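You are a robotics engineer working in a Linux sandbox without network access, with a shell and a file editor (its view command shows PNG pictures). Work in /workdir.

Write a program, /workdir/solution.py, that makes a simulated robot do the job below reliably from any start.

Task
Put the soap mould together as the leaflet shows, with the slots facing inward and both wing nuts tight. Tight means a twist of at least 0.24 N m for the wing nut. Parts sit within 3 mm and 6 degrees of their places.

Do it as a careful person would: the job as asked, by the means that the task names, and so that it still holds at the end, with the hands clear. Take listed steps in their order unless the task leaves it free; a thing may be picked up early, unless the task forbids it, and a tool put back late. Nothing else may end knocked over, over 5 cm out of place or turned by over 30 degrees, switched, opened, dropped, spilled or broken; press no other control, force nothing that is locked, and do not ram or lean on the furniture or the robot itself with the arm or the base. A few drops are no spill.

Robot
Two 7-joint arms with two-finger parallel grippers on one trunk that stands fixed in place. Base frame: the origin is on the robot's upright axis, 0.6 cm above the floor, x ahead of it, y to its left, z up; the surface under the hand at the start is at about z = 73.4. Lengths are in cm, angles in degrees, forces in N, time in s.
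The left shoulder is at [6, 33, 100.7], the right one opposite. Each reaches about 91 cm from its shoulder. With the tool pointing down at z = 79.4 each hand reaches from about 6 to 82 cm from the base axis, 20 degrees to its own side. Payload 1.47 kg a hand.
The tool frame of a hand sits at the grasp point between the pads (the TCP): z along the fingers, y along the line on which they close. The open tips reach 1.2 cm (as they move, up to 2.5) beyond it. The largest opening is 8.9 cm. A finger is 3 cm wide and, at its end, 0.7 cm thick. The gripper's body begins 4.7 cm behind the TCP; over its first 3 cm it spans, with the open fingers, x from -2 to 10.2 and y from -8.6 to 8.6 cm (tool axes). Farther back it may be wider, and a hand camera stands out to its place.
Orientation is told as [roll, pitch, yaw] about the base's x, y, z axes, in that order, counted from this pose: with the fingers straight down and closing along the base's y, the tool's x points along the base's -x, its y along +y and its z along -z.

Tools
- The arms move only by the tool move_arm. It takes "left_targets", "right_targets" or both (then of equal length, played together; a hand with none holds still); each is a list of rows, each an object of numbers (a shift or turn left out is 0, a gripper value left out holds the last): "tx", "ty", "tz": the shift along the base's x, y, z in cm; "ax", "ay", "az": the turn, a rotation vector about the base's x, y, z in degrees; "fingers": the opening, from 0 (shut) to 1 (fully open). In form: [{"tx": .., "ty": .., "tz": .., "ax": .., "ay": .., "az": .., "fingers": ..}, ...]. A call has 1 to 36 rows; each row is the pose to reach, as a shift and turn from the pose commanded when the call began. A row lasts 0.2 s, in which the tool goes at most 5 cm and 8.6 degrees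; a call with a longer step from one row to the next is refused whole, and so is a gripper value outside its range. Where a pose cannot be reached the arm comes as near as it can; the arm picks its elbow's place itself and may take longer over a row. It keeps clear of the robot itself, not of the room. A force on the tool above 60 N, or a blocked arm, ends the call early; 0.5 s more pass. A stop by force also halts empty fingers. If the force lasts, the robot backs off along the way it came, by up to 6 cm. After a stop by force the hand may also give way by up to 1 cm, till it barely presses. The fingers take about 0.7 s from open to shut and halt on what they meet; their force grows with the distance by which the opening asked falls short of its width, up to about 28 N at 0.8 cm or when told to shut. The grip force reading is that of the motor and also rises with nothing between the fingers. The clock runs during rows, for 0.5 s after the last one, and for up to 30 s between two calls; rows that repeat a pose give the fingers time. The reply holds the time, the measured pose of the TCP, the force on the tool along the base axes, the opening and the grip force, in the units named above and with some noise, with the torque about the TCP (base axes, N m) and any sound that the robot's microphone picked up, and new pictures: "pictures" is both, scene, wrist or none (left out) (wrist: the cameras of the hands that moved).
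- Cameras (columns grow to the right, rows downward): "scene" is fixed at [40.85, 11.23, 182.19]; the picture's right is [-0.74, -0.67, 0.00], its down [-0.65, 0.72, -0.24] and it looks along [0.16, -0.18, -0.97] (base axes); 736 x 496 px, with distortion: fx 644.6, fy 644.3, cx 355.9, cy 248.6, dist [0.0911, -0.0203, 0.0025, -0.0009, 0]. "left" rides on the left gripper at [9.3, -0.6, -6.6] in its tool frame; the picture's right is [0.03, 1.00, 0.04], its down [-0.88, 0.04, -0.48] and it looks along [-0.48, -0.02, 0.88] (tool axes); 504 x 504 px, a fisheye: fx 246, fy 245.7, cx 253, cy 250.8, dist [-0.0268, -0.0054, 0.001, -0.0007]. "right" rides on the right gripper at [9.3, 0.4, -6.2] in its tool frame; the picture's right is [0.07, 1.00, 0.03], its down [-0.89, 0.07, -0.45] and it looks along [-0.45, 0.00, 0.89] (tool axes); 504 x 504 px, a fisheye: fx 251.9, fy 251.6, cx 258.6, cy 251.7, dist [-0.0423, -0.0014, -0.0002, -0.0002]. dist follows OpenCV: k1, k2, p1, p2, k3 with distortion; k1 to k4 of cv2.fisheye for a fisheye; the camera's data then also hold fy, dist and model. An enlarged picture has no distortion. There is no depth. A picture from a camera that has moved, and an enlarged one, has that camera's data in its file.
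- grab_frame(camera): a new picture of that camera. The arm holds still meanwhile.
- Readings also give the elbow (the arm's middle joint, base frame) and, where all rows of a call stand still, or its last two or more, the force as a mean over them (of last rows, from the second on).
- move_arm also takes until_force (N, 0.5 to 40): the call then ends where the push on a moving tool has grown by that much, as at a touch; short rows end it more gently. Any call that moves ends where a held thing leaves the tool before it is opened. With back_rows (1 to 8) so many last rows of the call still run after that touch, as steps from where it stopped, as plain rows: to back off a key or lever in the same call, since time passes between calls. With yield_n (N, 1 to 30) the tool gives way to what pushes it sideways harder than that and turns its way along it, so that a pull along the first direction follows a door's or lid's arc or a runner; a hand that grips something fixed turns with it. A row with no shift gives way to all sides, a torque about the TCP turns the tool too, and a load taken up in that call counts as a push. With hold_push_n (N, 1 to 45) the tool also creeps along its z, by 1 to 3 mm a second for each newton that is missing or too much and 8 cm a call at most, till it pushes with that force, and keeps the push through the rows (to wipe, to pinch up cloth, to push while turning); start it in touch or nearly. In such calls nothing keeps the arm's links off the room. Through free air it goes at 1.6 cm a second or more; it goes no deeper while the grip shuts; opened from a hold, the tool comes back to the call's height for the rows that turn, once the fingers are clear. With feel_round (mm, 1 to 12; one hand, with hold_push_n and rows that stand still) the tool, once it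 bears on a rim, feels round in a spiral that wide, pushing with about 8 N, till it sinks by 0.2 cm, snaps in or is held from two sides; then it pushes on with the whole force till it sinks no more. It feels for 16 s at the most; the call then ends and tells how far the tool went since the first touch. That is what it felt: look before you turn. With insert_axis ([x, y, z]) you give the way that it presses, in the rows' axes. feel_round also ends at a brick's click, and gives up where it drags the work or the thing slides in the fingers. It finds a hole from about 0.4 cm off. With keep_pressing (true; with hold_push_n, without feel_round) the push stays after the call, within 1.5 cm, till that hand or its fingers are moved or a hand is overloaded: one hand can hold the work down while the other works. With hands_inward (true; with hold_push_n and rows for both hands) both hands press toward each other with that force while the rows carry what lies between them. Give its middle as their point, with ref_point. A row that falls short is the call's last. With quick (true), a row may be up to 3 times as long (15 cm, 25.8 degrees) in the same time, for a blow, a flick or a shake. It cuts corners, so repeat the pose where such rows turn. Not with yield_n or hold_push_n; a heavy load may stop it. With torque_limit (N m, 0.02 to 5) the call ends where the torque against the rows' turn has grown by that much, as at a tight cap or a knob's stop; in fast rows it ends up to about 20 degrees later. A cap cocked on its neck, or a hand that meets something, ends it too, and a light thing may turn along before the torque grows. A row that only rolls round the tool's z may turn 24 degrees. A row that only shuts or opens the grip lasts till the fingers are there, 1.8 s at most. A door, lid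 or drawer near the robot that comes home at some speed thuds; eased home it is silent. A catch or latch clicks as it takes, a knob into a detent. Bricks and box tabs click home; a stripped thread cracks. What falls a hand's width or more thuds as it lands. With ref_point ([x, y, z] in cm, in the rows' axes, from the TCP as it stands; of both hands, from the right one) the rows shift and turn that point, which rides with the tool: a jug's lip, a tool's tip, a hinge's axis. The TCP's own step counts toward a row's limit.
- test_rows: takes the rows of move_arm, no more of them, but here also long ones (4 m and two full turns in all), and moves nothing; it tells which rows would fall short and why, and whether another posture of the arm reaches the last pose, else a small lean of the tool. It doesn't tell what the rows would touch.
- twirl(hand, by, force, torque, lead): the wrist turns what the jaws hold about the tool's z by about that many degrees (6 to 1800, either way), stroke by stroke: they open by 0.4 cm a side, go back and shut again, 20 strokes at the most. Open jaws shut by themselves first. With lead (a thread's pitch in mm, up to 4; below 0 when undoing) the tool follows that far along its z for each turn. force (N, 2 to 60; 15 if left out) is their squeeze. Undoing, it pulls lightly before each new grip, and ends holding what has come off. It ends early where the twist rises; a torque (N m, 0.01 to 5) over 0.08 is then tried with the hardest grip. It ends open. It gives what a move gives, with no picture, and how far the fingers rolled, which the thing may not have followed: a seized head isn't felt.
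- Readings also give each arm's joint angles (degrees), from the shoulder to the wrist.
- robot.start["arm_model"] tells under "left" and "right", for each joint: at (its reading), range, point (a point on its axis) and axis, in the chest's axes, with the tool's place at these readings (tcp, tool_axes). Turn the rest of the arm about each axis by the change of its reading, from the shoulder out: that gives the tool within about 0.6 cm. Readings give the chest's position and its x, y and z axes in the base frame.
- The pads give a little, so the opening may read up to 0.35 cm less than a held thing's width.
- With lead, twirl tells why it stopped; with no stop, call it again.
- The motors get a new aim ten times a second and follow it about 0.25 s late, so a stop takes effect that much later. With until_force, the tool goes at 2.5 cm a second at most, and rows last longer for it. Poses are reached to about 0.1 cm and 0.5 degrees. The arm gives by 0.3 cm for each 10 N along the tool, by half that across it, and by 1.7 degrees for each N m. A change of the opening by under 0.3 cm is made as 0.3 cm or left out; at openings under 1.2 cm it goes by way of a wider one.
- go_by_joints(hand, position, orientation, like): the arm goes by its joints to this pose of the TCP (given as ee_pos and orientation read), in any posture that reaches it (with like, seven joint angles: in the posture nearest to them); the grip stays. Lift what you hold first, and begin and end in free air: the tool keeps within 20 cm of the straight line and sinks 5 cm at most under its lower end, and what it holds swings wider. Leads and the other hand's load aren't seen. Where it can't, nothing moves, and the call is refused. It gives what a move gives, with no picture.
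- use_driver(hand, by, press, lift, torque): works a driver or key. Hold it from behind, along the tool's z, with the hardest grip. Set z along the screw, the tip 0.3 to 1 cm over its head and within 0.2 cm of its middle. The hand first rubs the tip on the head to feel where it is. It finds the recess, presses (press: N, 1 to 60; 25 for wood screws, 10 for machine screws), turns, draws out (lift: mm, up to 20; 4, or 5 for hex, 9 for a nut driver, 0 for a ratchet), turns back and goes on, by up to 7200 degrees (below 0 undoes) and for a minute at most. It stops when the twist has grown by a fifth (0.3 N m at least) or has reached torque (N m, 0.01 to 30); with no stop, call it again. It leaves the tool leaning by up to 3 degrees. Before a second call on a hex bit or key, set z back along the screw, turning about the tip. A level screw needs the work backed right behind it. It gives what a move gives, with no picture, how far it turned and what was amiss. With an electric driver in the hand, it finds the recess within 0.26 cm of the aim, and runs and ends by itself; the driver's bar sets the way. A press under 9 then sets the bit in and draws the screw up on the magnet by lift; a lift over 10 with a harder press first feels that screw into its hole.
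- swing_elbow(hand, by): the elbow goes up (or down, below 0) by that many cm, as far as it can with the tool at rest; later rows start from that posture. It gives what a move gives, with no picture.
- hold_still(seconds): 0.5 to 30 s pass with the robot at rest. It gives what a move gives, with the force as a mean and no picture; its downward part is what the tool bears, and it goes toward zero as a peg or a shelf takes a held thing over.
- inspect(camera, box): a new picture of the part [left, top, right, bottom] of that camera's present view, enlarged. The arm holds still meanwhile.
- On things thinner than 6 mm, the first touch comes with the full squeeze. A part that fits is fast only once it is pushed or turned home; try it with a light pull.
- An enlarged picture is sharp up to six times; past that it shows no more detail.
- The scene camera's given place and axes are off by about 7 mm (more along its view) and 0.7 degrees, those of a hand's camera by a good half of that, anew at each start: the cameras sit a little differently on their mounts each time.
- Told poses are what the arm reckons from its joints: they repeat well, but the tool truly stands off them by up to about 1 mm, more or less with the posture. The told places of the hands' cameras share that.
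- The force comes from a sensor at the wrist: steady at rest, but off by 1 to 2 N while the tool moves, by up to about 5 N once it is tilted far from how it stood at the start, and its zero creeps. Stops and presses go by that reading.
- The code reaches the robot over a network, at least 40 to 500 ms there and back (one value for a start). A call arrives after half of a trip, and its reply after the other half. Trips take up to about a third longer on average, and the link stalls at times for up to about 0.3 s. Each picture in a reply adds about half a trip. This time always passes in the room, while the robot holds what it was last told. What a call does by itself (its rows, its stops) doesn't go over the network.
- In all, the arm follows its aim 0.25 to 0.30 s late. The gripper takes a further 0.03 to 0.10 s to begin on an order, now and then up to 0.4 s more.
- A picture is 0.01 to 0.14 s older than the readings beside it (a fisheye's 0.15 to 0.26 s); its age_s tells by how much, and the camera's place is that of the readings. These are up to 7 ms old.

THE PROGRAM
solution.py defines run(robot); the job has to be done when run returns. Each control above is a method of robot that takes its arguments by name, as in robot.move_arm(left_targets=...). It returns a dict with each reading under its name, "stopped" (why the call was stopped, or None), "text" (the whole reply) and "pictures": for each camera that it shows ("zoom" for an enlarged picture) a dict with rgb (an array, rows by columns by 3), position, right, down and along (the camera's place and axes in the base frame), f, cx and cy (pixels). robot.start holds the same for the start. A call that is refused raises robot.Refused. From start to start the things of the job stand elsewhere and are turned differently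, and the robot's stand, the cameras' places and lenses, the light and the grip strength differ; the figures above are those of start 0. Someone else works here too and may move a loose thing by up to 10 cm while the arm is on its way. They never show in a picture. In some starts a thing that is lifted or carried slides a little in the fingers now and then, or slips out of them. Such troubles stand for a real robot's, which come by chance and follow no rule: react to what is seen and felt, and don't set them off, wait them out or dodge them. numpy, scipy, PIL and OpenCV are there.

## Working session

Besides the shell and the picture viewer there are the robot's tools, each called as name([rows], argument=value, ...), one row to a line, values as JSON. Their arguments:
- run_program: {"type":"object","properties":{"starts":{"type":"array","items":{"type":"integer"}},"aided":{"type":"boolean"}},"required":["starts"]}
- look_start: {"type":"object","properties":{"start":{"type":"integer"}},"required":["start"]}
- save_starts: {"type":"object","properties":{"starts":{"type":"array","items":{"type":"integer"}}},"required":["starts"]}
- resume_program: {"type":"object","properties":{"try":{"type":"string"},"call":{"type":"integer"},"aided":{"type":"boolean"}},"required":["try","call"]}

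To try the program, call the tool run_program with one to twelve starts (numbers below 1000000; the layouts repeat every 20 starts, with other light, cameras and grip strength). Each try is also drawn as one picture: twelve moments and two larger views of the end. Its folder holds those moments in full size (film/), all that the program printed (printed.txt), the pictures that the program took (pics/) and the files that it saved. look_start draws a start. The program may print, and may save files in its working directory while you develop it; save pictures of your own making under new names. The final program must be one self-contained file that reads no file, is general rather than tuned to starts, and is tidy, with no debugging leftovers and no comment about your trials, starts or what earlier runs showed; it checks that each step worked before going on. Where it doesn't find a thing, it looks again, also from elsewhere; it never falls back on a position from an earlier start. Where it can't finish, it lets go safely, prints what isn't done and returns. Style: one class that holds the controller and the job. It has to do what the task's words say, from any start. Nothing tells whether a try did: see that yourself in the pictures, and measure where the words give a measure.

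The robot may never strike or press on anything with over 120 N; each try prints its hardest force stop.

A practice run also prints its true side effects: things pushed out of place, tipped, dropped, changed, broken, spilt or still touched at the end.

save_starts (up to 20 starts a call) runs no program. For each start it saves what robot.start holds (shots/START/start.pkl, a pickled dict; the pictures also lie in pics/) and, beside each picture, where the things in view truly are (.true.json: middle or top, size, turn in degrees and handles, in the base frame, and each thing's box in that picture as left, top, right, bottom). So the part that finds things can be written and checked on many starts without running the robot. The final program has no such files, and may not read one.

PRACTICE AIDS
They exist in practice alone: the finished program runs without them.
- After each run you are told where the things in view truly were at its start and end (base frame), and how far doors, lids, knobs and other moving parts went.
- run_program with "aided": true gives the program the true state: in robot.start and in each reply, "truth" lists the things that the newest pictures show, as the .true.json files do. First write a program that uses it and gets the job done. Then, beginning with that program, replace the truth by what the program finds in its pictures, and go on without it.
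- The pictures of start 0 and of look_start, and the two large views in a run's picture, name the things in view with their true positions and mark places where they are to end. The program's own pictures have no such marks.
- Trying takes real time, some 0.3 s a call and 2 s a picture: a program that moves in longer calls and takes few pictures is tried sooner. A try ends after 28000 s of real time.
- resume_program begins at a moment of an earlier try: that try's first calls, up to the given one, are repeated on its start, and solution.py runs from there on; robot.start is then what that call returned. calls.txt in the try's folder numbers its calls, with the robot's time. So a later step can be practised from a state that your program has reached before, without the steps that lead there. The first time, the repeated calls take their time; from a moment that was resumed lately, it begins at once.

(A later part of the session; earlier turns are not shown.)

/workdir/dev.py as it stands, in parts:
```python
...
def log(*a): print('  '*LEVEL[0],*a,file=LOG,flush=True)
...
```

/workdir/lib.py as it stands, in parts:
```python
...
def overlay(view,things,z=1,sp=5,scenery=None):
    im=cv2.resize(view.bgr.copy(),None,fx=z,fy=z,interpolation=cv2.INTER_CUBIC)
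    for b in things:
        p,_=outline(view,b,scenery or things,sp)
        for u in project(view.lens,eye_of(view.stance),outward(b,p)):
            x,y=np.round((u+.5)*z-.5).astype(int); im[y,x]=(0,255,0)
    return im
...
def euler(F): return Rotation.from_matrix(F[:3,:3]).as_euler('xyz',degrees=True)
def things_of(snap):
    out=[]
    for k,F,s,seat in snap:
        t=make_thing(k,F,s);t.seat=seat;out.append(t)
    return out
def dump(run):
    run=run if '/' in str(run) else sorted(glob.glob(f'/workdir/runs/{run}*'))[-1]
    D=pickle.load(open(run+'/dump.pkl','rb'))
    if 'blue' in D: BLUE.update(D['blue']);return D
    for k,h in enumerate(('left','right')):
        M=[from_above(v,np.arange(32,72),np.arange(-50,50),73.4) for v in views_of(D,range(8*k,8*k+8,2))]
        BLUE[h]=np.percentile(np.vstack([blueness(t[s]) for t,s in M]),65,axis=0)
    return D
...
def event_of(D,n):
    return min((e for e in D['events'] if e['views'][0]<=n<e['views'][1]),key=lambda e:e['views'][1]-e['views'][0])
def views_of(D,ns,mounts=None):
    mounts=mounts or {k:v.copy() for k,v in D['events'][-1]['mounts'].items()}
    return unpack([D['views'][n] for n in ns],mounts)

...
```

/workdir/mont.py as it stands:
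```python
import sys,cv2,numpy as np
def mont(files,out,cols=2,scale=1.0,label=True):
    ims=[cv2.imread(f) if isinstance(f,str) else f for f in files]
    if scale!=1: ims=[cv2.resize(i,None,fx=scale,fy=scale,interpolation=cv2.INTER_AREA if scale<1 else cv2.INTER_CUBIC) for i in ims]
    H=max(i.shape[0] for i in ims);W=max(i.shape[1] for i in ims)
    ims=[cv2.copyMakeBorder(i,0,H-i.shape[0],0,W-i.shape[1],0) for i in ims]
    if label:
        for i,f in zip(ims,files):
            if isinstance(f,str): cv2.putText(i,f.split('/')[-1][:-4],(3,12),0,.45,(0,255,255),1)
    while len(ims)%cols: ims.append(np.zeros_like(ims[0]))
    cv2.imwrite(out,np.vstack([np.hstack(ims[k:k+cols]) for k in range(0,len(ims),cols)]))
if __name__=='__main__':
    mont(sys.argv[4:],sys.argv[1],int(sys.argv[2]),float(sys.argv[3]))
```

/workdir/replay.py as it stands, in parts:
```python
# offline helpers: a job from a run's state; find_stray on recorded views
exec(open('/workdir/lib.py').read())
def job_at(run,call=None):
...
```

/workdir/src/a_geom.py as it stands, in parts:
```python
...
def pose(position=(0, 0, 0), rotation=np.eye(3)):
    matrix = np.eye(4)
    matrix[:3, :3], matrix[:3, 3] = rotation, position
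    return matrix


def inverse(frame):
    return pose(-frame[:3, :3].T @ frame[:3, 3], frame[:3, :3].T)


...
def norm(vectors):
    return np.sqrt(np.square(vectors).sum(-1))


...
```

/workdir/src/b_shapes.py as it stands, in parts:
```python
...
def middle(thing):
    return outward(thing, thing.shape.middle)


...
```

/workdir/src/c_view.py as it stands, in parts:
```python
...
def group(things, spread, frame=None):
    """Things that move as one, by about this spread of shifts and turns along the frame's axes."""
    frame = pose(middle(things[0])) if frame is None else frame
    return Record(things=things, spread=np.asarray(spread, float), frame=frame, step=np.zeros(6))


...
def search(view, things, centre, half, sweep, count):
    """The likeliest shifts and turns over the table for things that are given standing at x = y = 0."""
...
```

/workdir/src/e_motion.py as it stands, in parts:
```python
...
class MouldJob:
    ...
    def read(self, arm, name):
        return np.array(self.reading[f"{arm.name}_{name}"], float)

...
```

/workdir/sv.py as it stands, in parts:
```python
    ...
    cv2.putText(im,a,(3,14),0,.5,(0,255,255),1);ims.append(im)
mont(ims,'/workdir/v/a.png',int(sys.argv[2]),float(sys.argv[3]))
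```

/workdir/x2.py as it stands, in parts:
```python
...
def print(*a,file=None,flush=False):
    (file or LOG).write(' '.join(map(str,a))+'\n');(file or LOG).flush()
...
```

```bash
cd /workdir && cat > rl.sh <<'E'
#!/bin/bash
# rl.sh run from to [width]: raw log lines, condensed
sed -n "$2,$3p" /workdir/runs/$1/log.txt | grep -vE '^ *(confirm|line_up\(|sits_right\(|pick|find_again|find_stray|recover|insert\(|put_down\(|hand_over\(|[a-z ]*: (it|the) )|saw v[0-9]+ (board|plate) rack 1 |as much as was asked' | sed -E 's/ +/ /g; s/\[ /[/g; s/ \]/]/g; s/; the commanded pose.*//; s/([ [-])0\./\1./g; s/ cpu=[0-9]*//; s/^ //' | cut -c1-${4:-200}
E
chmod +x rl.sh; ./rl.sh 024_start0 548 580 170; echo; ./rl.sh 024_start7 508 526 150; echo;  ./rl.sh 024_start19 466 492 170
```

```text
set_fingers -> 3.76 
! 922 None heard: thud
DROP wing nut 15 36
MISHAP it slipped out of the fingers
saw v269 wing nut 1 .74/41 moved [-2.11 1.5 -9.83] [-5.1 -178.5 -2.2] TRUE [-.01 .08 -.02]
choose -> [wing nut<[75.58 -21.66 75.59][178.9 -1.4 2.4]> plan(right w1 pt[. . 1.08] at<[75.13 -21.57 76.5][. -20. -12.6]>)] 
saw v271 wing nut 1 .65/1 moved [.08 .01 -.04] [.7 -.4 .5] TRUE [-.08 .07 -.07]
set_fingers -> 1.57 
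play short <[56. -38. 75.51][.6 -19.4 46.6]> at <[55.96 -38.04 76.57][.6 -19.4 46.4]> [-1.2 -.3 2.1] [9.3 23.3 -18. 127. 52.3 29.3 80.8]
set_fingers -> 4.12 
saw v277 wing nut 1 .68/40 moved [-.09 -.07 .02] [-1.3 1.2 -.1] TRUE [.01 .02 -.05]
choose -> [wing nut<[56.14 -37.74 75.62][178.3 -2.2 61.7]> plan(right w0 pt[. . 1.08] at<[56.19 -37.72 76.14][-. . -118.3]>)] 
saw v279 wing nut 1 .63/1 moved [.04 .02 -.06] [1. -.7 -.7] TRUE [-.01 -. -.11]

saw v258 wing nut 1 .70/1 moved [-.01 -.24 .04] [-. . .] TRUE [.12 -.08 .08]
set_fingers -> 3.64 
! 918 None heard: thud
DROP wing nut 5 57
MISHAP it slipped out of the fingers
saw v264 wing nut 1 .61/15 moved [.05 -2.2 -12.02] [-.1 -.1 171.2] TRUE [.11 -.04 .14]
choose -> [wing nut<[50.59 -55.36 73.92][. -. 123.8]> plan(right w0 pt[. . 1.7] at<[50.59 -55.36 76.89][. . 33.8]> to<[41.19 3.88 85.1][.3 .2 -2.2]> s

set_fingers -> 5.48 
choose -> [wing nut<[56.12 -32.08 74.18][-. . 30.]> plan(right w0 pt[. . 1.7] at<[56.12 -32.08 77.16][-. . -60.]> to<[59.49 -7.09 85.42][-.3 .2 -55.7]> seat 0 cost .01)] 
saw v252 wing nut 1 .70/1 moved [.05 .44 .05] [.3 -. 1.8] TRUE [-.05 -.02 .01]
play short <[55.95 -31.69 77.21][. .3 -58.3]> at <[56.1 -31.72 77.98][.1 . -58.3]> [.9 .2 .6] [-11.9 23.1 13.5 121.4 -8.7 36.3 -114.1]
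set_fingers -> 5.48 
MISHAP the fingers missed it
saw v258 wing nut 1 .66/19 moved [-.03 .04 -.01] [-.3 . -.7] TRUE [. -.05 .02]
choose -> [wing nut<[55.9 -31.65 74.22][-. . 31.1]> plan(right w0 pt[. . 1.7] at<[55.9 -31.65 77.21][-. . -58.9]> to<[59.49 -7.09 85.42][-.3 .2 -55.7]> seat 0 cost .01)] 
saw v260 wing nut 1 .69/1 moved [.02 -.05 .06] [.3 . .6] TRUE [-.04 -.02 .]
play short <[55.95 -31.69 77.22][-. .3 -58.3]> at <[56.04 -31.66 77.97][.3 -.1 -58.2]> [.7 -.2 .7] [-15.4 23.3 17.1 121.7 -11.2 36.1 -112.4]
set_fingers -> 5.35 
MISHAP the fingers missed it
```

```bash
cd /workdir && cat > mv.py <<'E'
# mv.py cols scale run:view[r] ...   or run@line (the next view seen after that log line)
exec(open('/workdir/lib.py').read())
import re
ims=[];C={}
for a in sys.argv[3:]:
    run,sep,n,mode=re.match(r'(\w+)([:@])(\d+)(.*)',a).groups();run='runs/'+run.replace('_','_start');n=int(n)
    D=C[run]=C.get(run) or dump(run)
    if sep=='@': n=int(re.search(r' v(\d+) ',''.join(open(run+'/log.txt').readlines()[n:])).group(1))
    n-=mode.count('-');v=views_of(D,[n])[0]
    im=v.bgr.copy() if 'r' in mode else overlay(v,things_of(event_of(D,n)['before' if 'b' in mode else 'after']))
    im=cv2.resize(im,(500,500*im.shape[0]//im.shape[1]),interpolation=cv2.INTER_AREA)[:500]
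    cv2.putText(im,f'{a} v{n}',(3,18),0,.6,(0,255,255),2);ims.append(im)
mont(ims,'/workdir/v/a.png',int(sys.argv[1]),float(sys.argv[2]))
E
python3 mv.py 4 .75 024_0@133r-- 024_0@354r-- 024_1@73r-- 024_13@70r-- 024_16@141r-- 024_14:111r-- 024_19@352r-- 024_10@614r--
```

```text
(no output)
```

View /workdir/v/a.png

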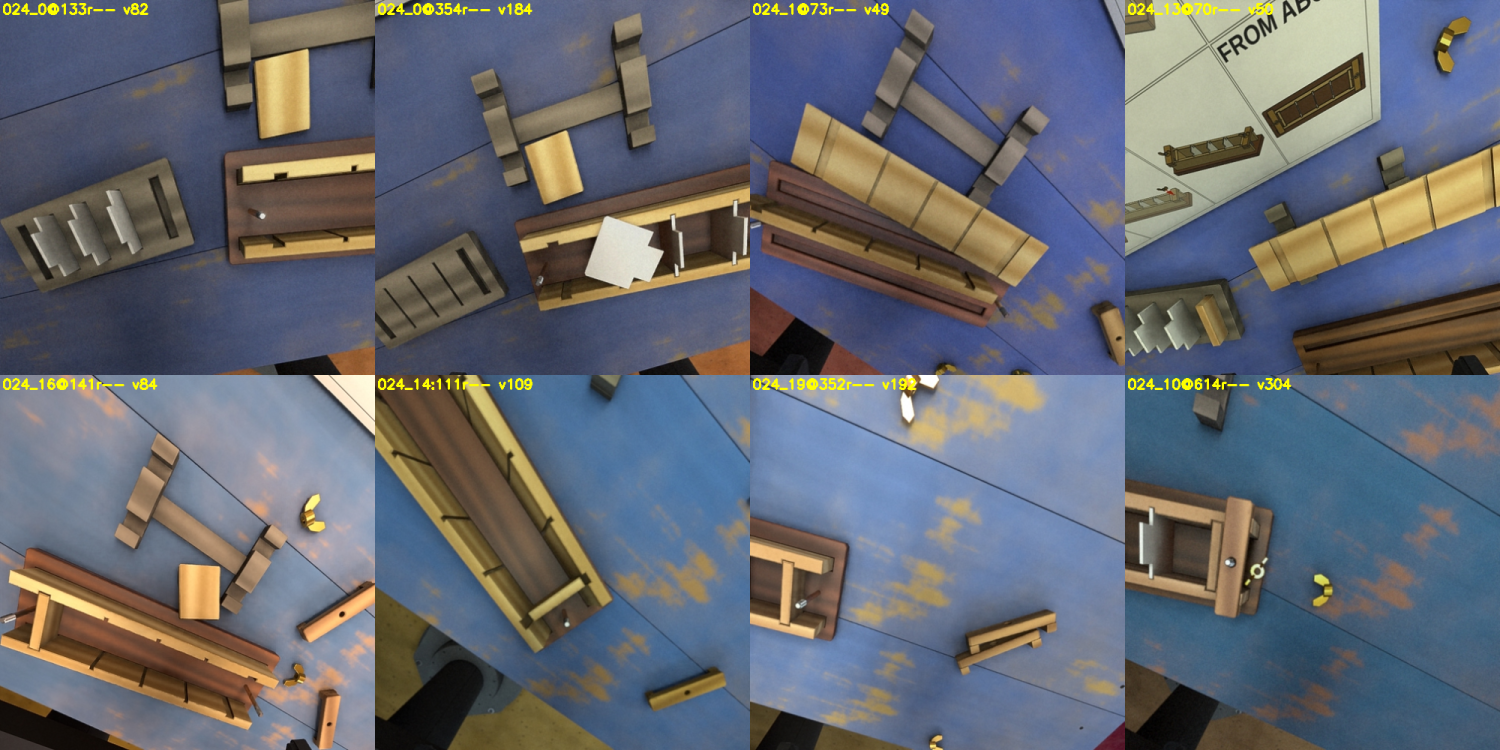

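```bash
cd /workdir && ./rl.sh 024_start4 345 422 150 | grep -v "^saw.*base\|^choose\|set_fingers -> [78]\|MISHAP" ; echo; ./rl.sh 024_start10 178 193 170| grep -v "^saw.*base"; echo; ./rl.sh 024_start14 148 182 175; grep -c DROP runs/024*/log.txt | cut -d: -f2 | tr '\n' ' '; grep -h -B3 "held thing left" runs/024*/log.txt | grep -v "^--" | cut -c1-60 | sed 's/^ *//' | awk '{printf "%s ", substr($0,1,22)} NR%4==0{print ""}'
```

```text
saw v193 divider 1 .83/11 moved [-1.09 4.47 -11.89] [-73.5 66.3 73.5] TRUE [.1 -.08 -.04]
saw v195 divider 1 .74/1 moved [-.06 .02 -.15] [. -.6 -.] TRUE [-.05 -.06 -.16]
set_fingers -> 0 
saw v201 divider 1 .86/10 moved [.08 -.34 .12] [-1.3 .6 .] TRUE [.05 -.03 -.04]
saw v203 divider 1 .75/1 moved [-.07 -.01 -.14] [.1 -.5 -.] TRUE [-.09 -.04 -.16]
set_fingers -> 0 
saw v209 divider 1 .86/11 moved [.07 3.16 -.12] [.1 .6 .] TRUE [.06 .02 -.06]
saw v211 divider 1 .74/1 moved [-.07 -.01 -.15] [.1 -.5 -.] TRUE [-.09 .01 -.16]
set_fingers -> 0 
saw v217 divider 1 .86/9 moved [.07 3.24 -.1] [.9 .6 .] TRUE [.09 -. -.05]
saw v219 divider 1 .74/1 moved [-.05 -.01 -.15] [.1 -.6 -.] TRUE [-.06 -. -.14]
set_fingers -> 0 
saw v225 divider 1 .86/10 moved [.06 .3 .03] [-.5 .6 .] TRUE [-. -.08 -.05]
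saw v227 divider 1 .73/1 moved [-.04 .03 -.14] [-. -.6 -.] TRUE [-.14 -.03 -.14]
set_fingers -> 6.08 
saw v229 divider 1 .51/22 moved [.11 -.04 .01] [-.1 -.4 -.] TRUE [. -.09 -.03]
saw v233 divider 1 .55/2 moved [.01 . -.01] [.1 .1 .] TRUE [-. -.1 -.01]

saw v97 plate rack 3 .57/1 moved [.03 .05 -.03] [-. -.1 .] TRUE [.09 .05 -.04]
saw v97 divider 1 .74/13 moved [5.02 1.33 -11.82] [114.9 22.3 -115.5] TRUE [.07 .05 -.09]
choose -> [divider<[54.72 28.58 74.49][66.6 89.9 17.7]> plan(left w1 pt[. . 3.4] at<[56.93 26.05 76.4][. . -138.9]>)] 
saw v99 divider 1 .82/1 moved [-.04 -.05 .06] [.1 .1 -.4] TRUE [.07 .13 -.06]
set_fingers -> 0 
set_fingers -> 8.88 
MISHAP the fingers missed it

saw v85 base 3 .63/1 moved [.04 -.01 -.14] [-. .1 -.1] TRUE [-.06 -.1 .11]
saw v85 plate rack 5 .64/1 moved [.02 .01 .01] [-. -.2 .1] TRUE [.02 -.01 -.09]
saw v85 end board 1 .75/5 moved [1.88 -13.54 -11.55] [-1.4 90. 1.2] TRUE [.04 -.14 -.13]
choose -> [end board<[73.28 16.34 74.32][-77.6 89.7 -8.8]> plan(left w1 pt[. . 2.5] at<[74.2 18.75 76.25][-.3 -10. 68.9]> ~ right w0 pt[. . 4.35] at<[51.85 -7.67 82.14][-.1 -1
saw v87 end board 1 .60/1 moved [-.1 -.03 -.18] [.1 -.4 .1] TRUE [.07 .04 -.22]
set_fingers -> 6.09 
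saw v89 end board 1 .74/22 moved [.49 -.02 .35] [.4 2.8 -.3] TRUE [.14 .16 -.12]
saw v93 end board 1 .50/22 moved [-.02 .01 -.03] [-.3 -. .3] TRUE [.12 .13 -.12]
set_fingers -> 1.01 
set_fingers -> 7.66 
saw v96 base 3 .55/1 moved [.04 .01 -.05] [-.1 -.2 .4] TRUE [-.05 -.12 .02]
saw v97 end board 1 .48/22 moved [.09 .02 -.07] [-.4 -.9 -.2] TRUE [-.05 -.05 -.12]
play short <[52. -7.64 84.35][-.6 -9.5 -20.6]> at <[52.02 -7.67 87.12][-.4 -9.5 -20.9]> [-.8 -.1 .7] [11.3 14.5 21. 118. -18.6 44.4 -114.8]
lower -> 4.87 entry 5.02 short 2.10 F [-.8 -.1 .7] off [-.83 -.08] [-.19 .01 .31]
saw v100 base 3 .54/1 moved [.04 -.01 -.02] [-.1 -.3 .] TRUE [-.06 -.13 -.01]
saw v101 end board 1 .48/22 moved [.01 .01 -.] [-.7 .1 .] TRUE [-.04 -.07 -.13]
play short <[52.09 -7.68 84.69][-.5 -8.8 -20.6]> at <[52.11 -7.67 87.12][-.6 -8.9 -20.3]> [-.7 -.1 .6] [10.9 14.9 21.2 117.4 -18. 45. -116.]
lower -> 4.83 entry 5.02 short 2.40 F [-.7 -.1 .6] off [-.75 -.04] [.07 -.11 -.28]
! 328 stopped in row 3 (right hand): it sank and bears again, or is held from two sides
9 2 9 0 11 9 9 9 9 11 confirm(right, divider saw v94 divider 1 0.81 confirm -> True  ! 317 stopped in row 1 
confirm(right, divider saw v102 divider 1 0.8 confirm -> True  ! 346 stopped in row 1 
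confirm(right, divider saw v110 divider 1 0.8 confirm -> True  ! 373 stopped in row 1 
confirm(right, divider saw v126 divider 1 0.7 confirm -> True  ! 436 stopped in row 1 
confirm(left, divider< saw v115 divider 1 0.8 confirm -> True  ! 388 stopped in row 1 
set_fingers -> 6.59  pick -> True  recover(divider<[56.39 ! 638 stopped in row 7 
confirm(left, divider< saw v209 divider 1 0.7 confirm -> True  ! 715 stopped in row 1 
pick -> True  insert(left, _) t=361  line_up(left, _) t=361 ! 152 stopped in row 6 
confirm(right, divider saw v172 divider 1 0.7 confirm -> True  ! 575 stopped in row 1 
set_fingers -> 6.68  pick -> True  hand_over(divider<[51. ! 779 stopped in row 7 
set_fingers -> 6.68  pick -> True  hand_over(divider<[51. ! 815 stopped in row 3 
NOT SEEN v403 base 3 0 NOT SEEN v405 base 3 0 NOT SEEN v407 base 3 0 ! 1381 stopped in row  
set_fingers -> 3.71  pick -> True  put_down(right, _) t=3 ! 1688 stopped in row  
set_fingers -> 4.88  pick -> True  recover(end board<[60. ! 295 stopped in row 9 
saw v46 board 1 0.79/1 confirm -> True  set_fingers -> 1.15  ! 154 stopped in row 9 
saw v96 divider 1 0.75 confirm -> True  set_fingers -> 6.05  ! 332 stopped in row 6 
set_fingers -> 6.05  pick -> True  hand_over(divider<[59. ! 359 stopped in row 4 
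set_fingers -> 3.67  pick -> True  put_down(right, _) t=1 ! 879 stopped in row 1 
set_fingers -> 3.67  pick -> True  put_down(right, _) t=1 ! 908 stopped in row 2 
confirm(left, end boar saw v86 end board 1 0. confirm -> True  ! 290 stopped in row 1 
pick -> True  insert(left, _) t=842  line_up(left, _) t=842 ! 403 stopped in row 7 
saw v125 divider 1 0.7 confirm -> True  set_fingers -> 6.08  ! 435 stopped in row 7 
confirm(right, divider saw v133 divider 1 0.8 confirm -> True  ! 470 stopped in row 1 
set_fingers -> 6  pick -> True  hand_over(divider<[23. ! 511 stopped in row 6 
pick -> True  insert(right, _) t=152 line_up(right, _) t=15 ! 680 stopped in row 8 
set_fingers -> 3.67  pick -> True  put_down(right, _) t=1 ! 857 stopped in row 1 
```

```bash
cd /workdir && ./rl.sh 024_start14 182 194 260; cat > t2.py <<'E'
exec(open('/workdir/lib.py').read())
np.set_printoptions(precision=2)
D=dump('runs/024_start14')
for n in (97,101):
    T=things_of(event_of(D,n)['after']);b=T[0]
    for t in T:
        if t.kind in('board','end board') and norm(middle(t)-middle(b))<15:
            L=inverse(b.frame)@t.frame;print(n,t.kind,L[:3,3]/b.scale,euler(L))
    print([(t['name'],t['centre'],t['yaw'],t['tilt']) for t in D['views'][n-2]['truth'] if 'board' in t['name'] and norm(t['centre']-middle(b))<15])
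E
python3 t2.py; python3 mv.py 3 .9 024_14:101 024_14:102 024_14:105r
```

```text
! 328 stopped in row 3 (right hand): it sank and bears again, or is held from two sides
play short <[52.11 -7.67 87.12][-.6 -8.9 -20.3]> at <[52.59 -7.85 82.76][-.2 -7.1 -21.4]> [-.4 .5 .4] [10.7 20.5 20.2 117.5 -19.6 40.5 -114.4]
set_fingers -> 1.75 
NOT SEEN v103 base 4 .33/4 moved [. . .] [. . .] TRUE [-.06 -.63 -.03]
sits_right -> False 
set_fingers -> 0 
play short <[52.1 -7.67 82.29][-.5 -8.8 -20.6]> at <[52.28 -7.68 83.68][-.5 -8.6 -20.9]> [-.7 .2 1.3] [11.2 18.9 20.5 118.3 -21. 40.9 -113.1]
NOT SEEN v105 base 4 .33/3 moved [. . .] [. . .] TRUE [-.06 -.63 -.03]
sits_right -> False 
97 board [ 0.03 -3.4   1.4 ] [-0.46  0.23 -0.26]
97 board [0.09 3.33 1.4 ] [ -0.01  -0.1  179.87]
97 end board [-11.79   0.13   8.59] [-0.09 -0.64 -0.84]Traceback (most recent call last):
  File "/workdir/t2.py", line 9, in <module>
    print([(t['name'],t['centre'],t['yaw'],t['tilt']) for t in D['views'][n-2]['truth'] if 'board' in t['name'] and norm(t['centre']-middle(b))<15])
                                                               ~~~~~~~~~~~~~~~^^^^^^^^^
KeyError: 'truth'
```

View /workdir/v/a.png

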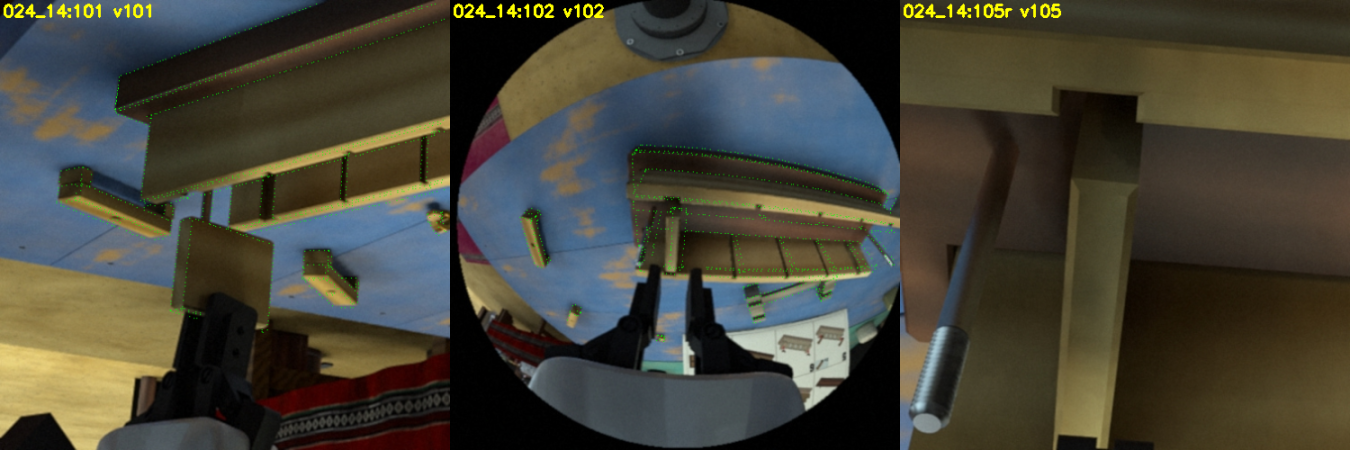

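```bash
cd /workdir && ./rl.sh 024_start15 62 92 165 | grep -v "^choose\|^place"; echo; ./rl.sh 024_start13 70 84 200; grep -h "lower ->" runs/02[234]*/log.txt | awk '{e=$5; h=$3; s=$7; k=(e>4)?"plate":(e>2)?"yoke":(e>1)?"nut":(e>.5)?"board":"table"; n[k]++; if (h>e-.35 && k!="table") {m[k]++; if(k!="nut") d[k]=d[k]" "sprintf("%.2f",h-e)}} END{for(k in n) print k,n[k],m[k],d[k]}'
```

```text
saw v46 board rack 2 .57/1 moved [-.02 .09 .11] [.6 -.1 .2] TRUE [.03 -.06 -.13]
saw v46 board 1 .76/14 flip .24 moved [. . .01] [-. . -.] TRUE [.01 -.04 -.11]
set_fingers -> 1.16 
saw v49 base 2 .65/1 moved [-.01 -.02 -.02] [-.4 .2 .1] TRUE [.09 -.07 .07]
saw v50 board 1 .51/24 flip .37 moved [-.15 .02 -.04] [.3 .2 -.5] TRUE [.04 .06 .03]
play short <[61.37 -5.08 81.02][-.9 30.4 77.4]> at <[61.35 -5.14 81.87][-.8 30.3 77.3]> [-.5 -1.2 -.5] [44.2 63.6 -21.9 47.1 -2.7 92. 133.3]
lower -> .649 entry .79 short -.20 F [-.5 -1.2 -.5] off [.39 -.01] [-.11 -.05 .09]
saw v53 base 2 .66/1 moved [.01 -.05 -.04] [-.4 .1 -.1] TRUE [.07 -.08 .09]
saw v54 board 1 .52/4 flip .37 moved [.02 -.02 .01] [-.1 -. -.] TRUE [-.02 .08 -.03]
play short <[61.38 -5.09 80.99][-.7 30.3 77.4]> at <[61.37 -5.1 81.88][-.8 30.3 77.2]> [-.7 -1.4 -.5] [44.1 63.8 -21.9 46.7 -2.6 92.2 133.4]
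lower -> .686 entry .79 short -.20 F [-.7 -1.4 -.5] off [.36 -.] [-.02 .01 .18]
! 169 None the right tool went since the first touch: [-.22, -1.07, -.05]
play short <[61.37 -5.1 81.88][-.8 30.3 77.2]> at <[61.06 -6.53 81.1][.1 30.7 79.7]> [.5 2.2 4.4] [45.1 60.1 -22.2 55.5 -3.8 87.2 131.2]
set_fingers -> 2 
saw v56 base 3 .57/4 moved [-1.43 -. .03] [.3 .2 2.5] TRUE [-.04 -.09 .02]
seated? [v55 v56 v57] .58 [.02 -.03 -.01] [-.3 . .] TRUE [.02 -.11 -.13]
sits_right -> True 

MISHAP it slipped out of the fingers
saw v52 base 2 .70/1 moved [-.03 .11 -.09] [.2 -.1 -.1] TRUE [.1 -.02 .05]
NOT SEEN v52 board rack 1 .31/2 moved [. . .] [. . .] TRUE [-.07 -.03 -.05]
saw v52 board 1 .74/5 flip .73 moved [3.6 -1.07 -9.09] [90.4 -1. -1.1] TRUE [-.02 -.07 .]
choose -> [board<[68.15 6.68 76.4][90.1 .2 -93.8]> plan(left w1 pt[-8.5 . 2.95] at<[65.77 15.33 78.03][-.1 . 86.2]> ~ right w0 pt[. . 4.7] at<[49.79 8.45 80.73][-.2 . -99.8]> to<[49.79 8.45 80.73][-.2
NOT SEEN v54 board 1 .33/2 flip .00 moved [. . .] [. . .] TRUE [-.02 -.07 2.34]
MISHAP it is not where it was
table 59  
yoke 59 10  -0.34 -0.34 -0.32 -0.02 -0.03 0.01 0.00 -0.04 -0.02 -0.07
nut 44 16 
board 67 9  -0.26 -0.15 -0.24 -0.25 -0.32 -0.05 -0.14 -0.10 -0.30
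plate 119 2  -0.15 -0.19
```

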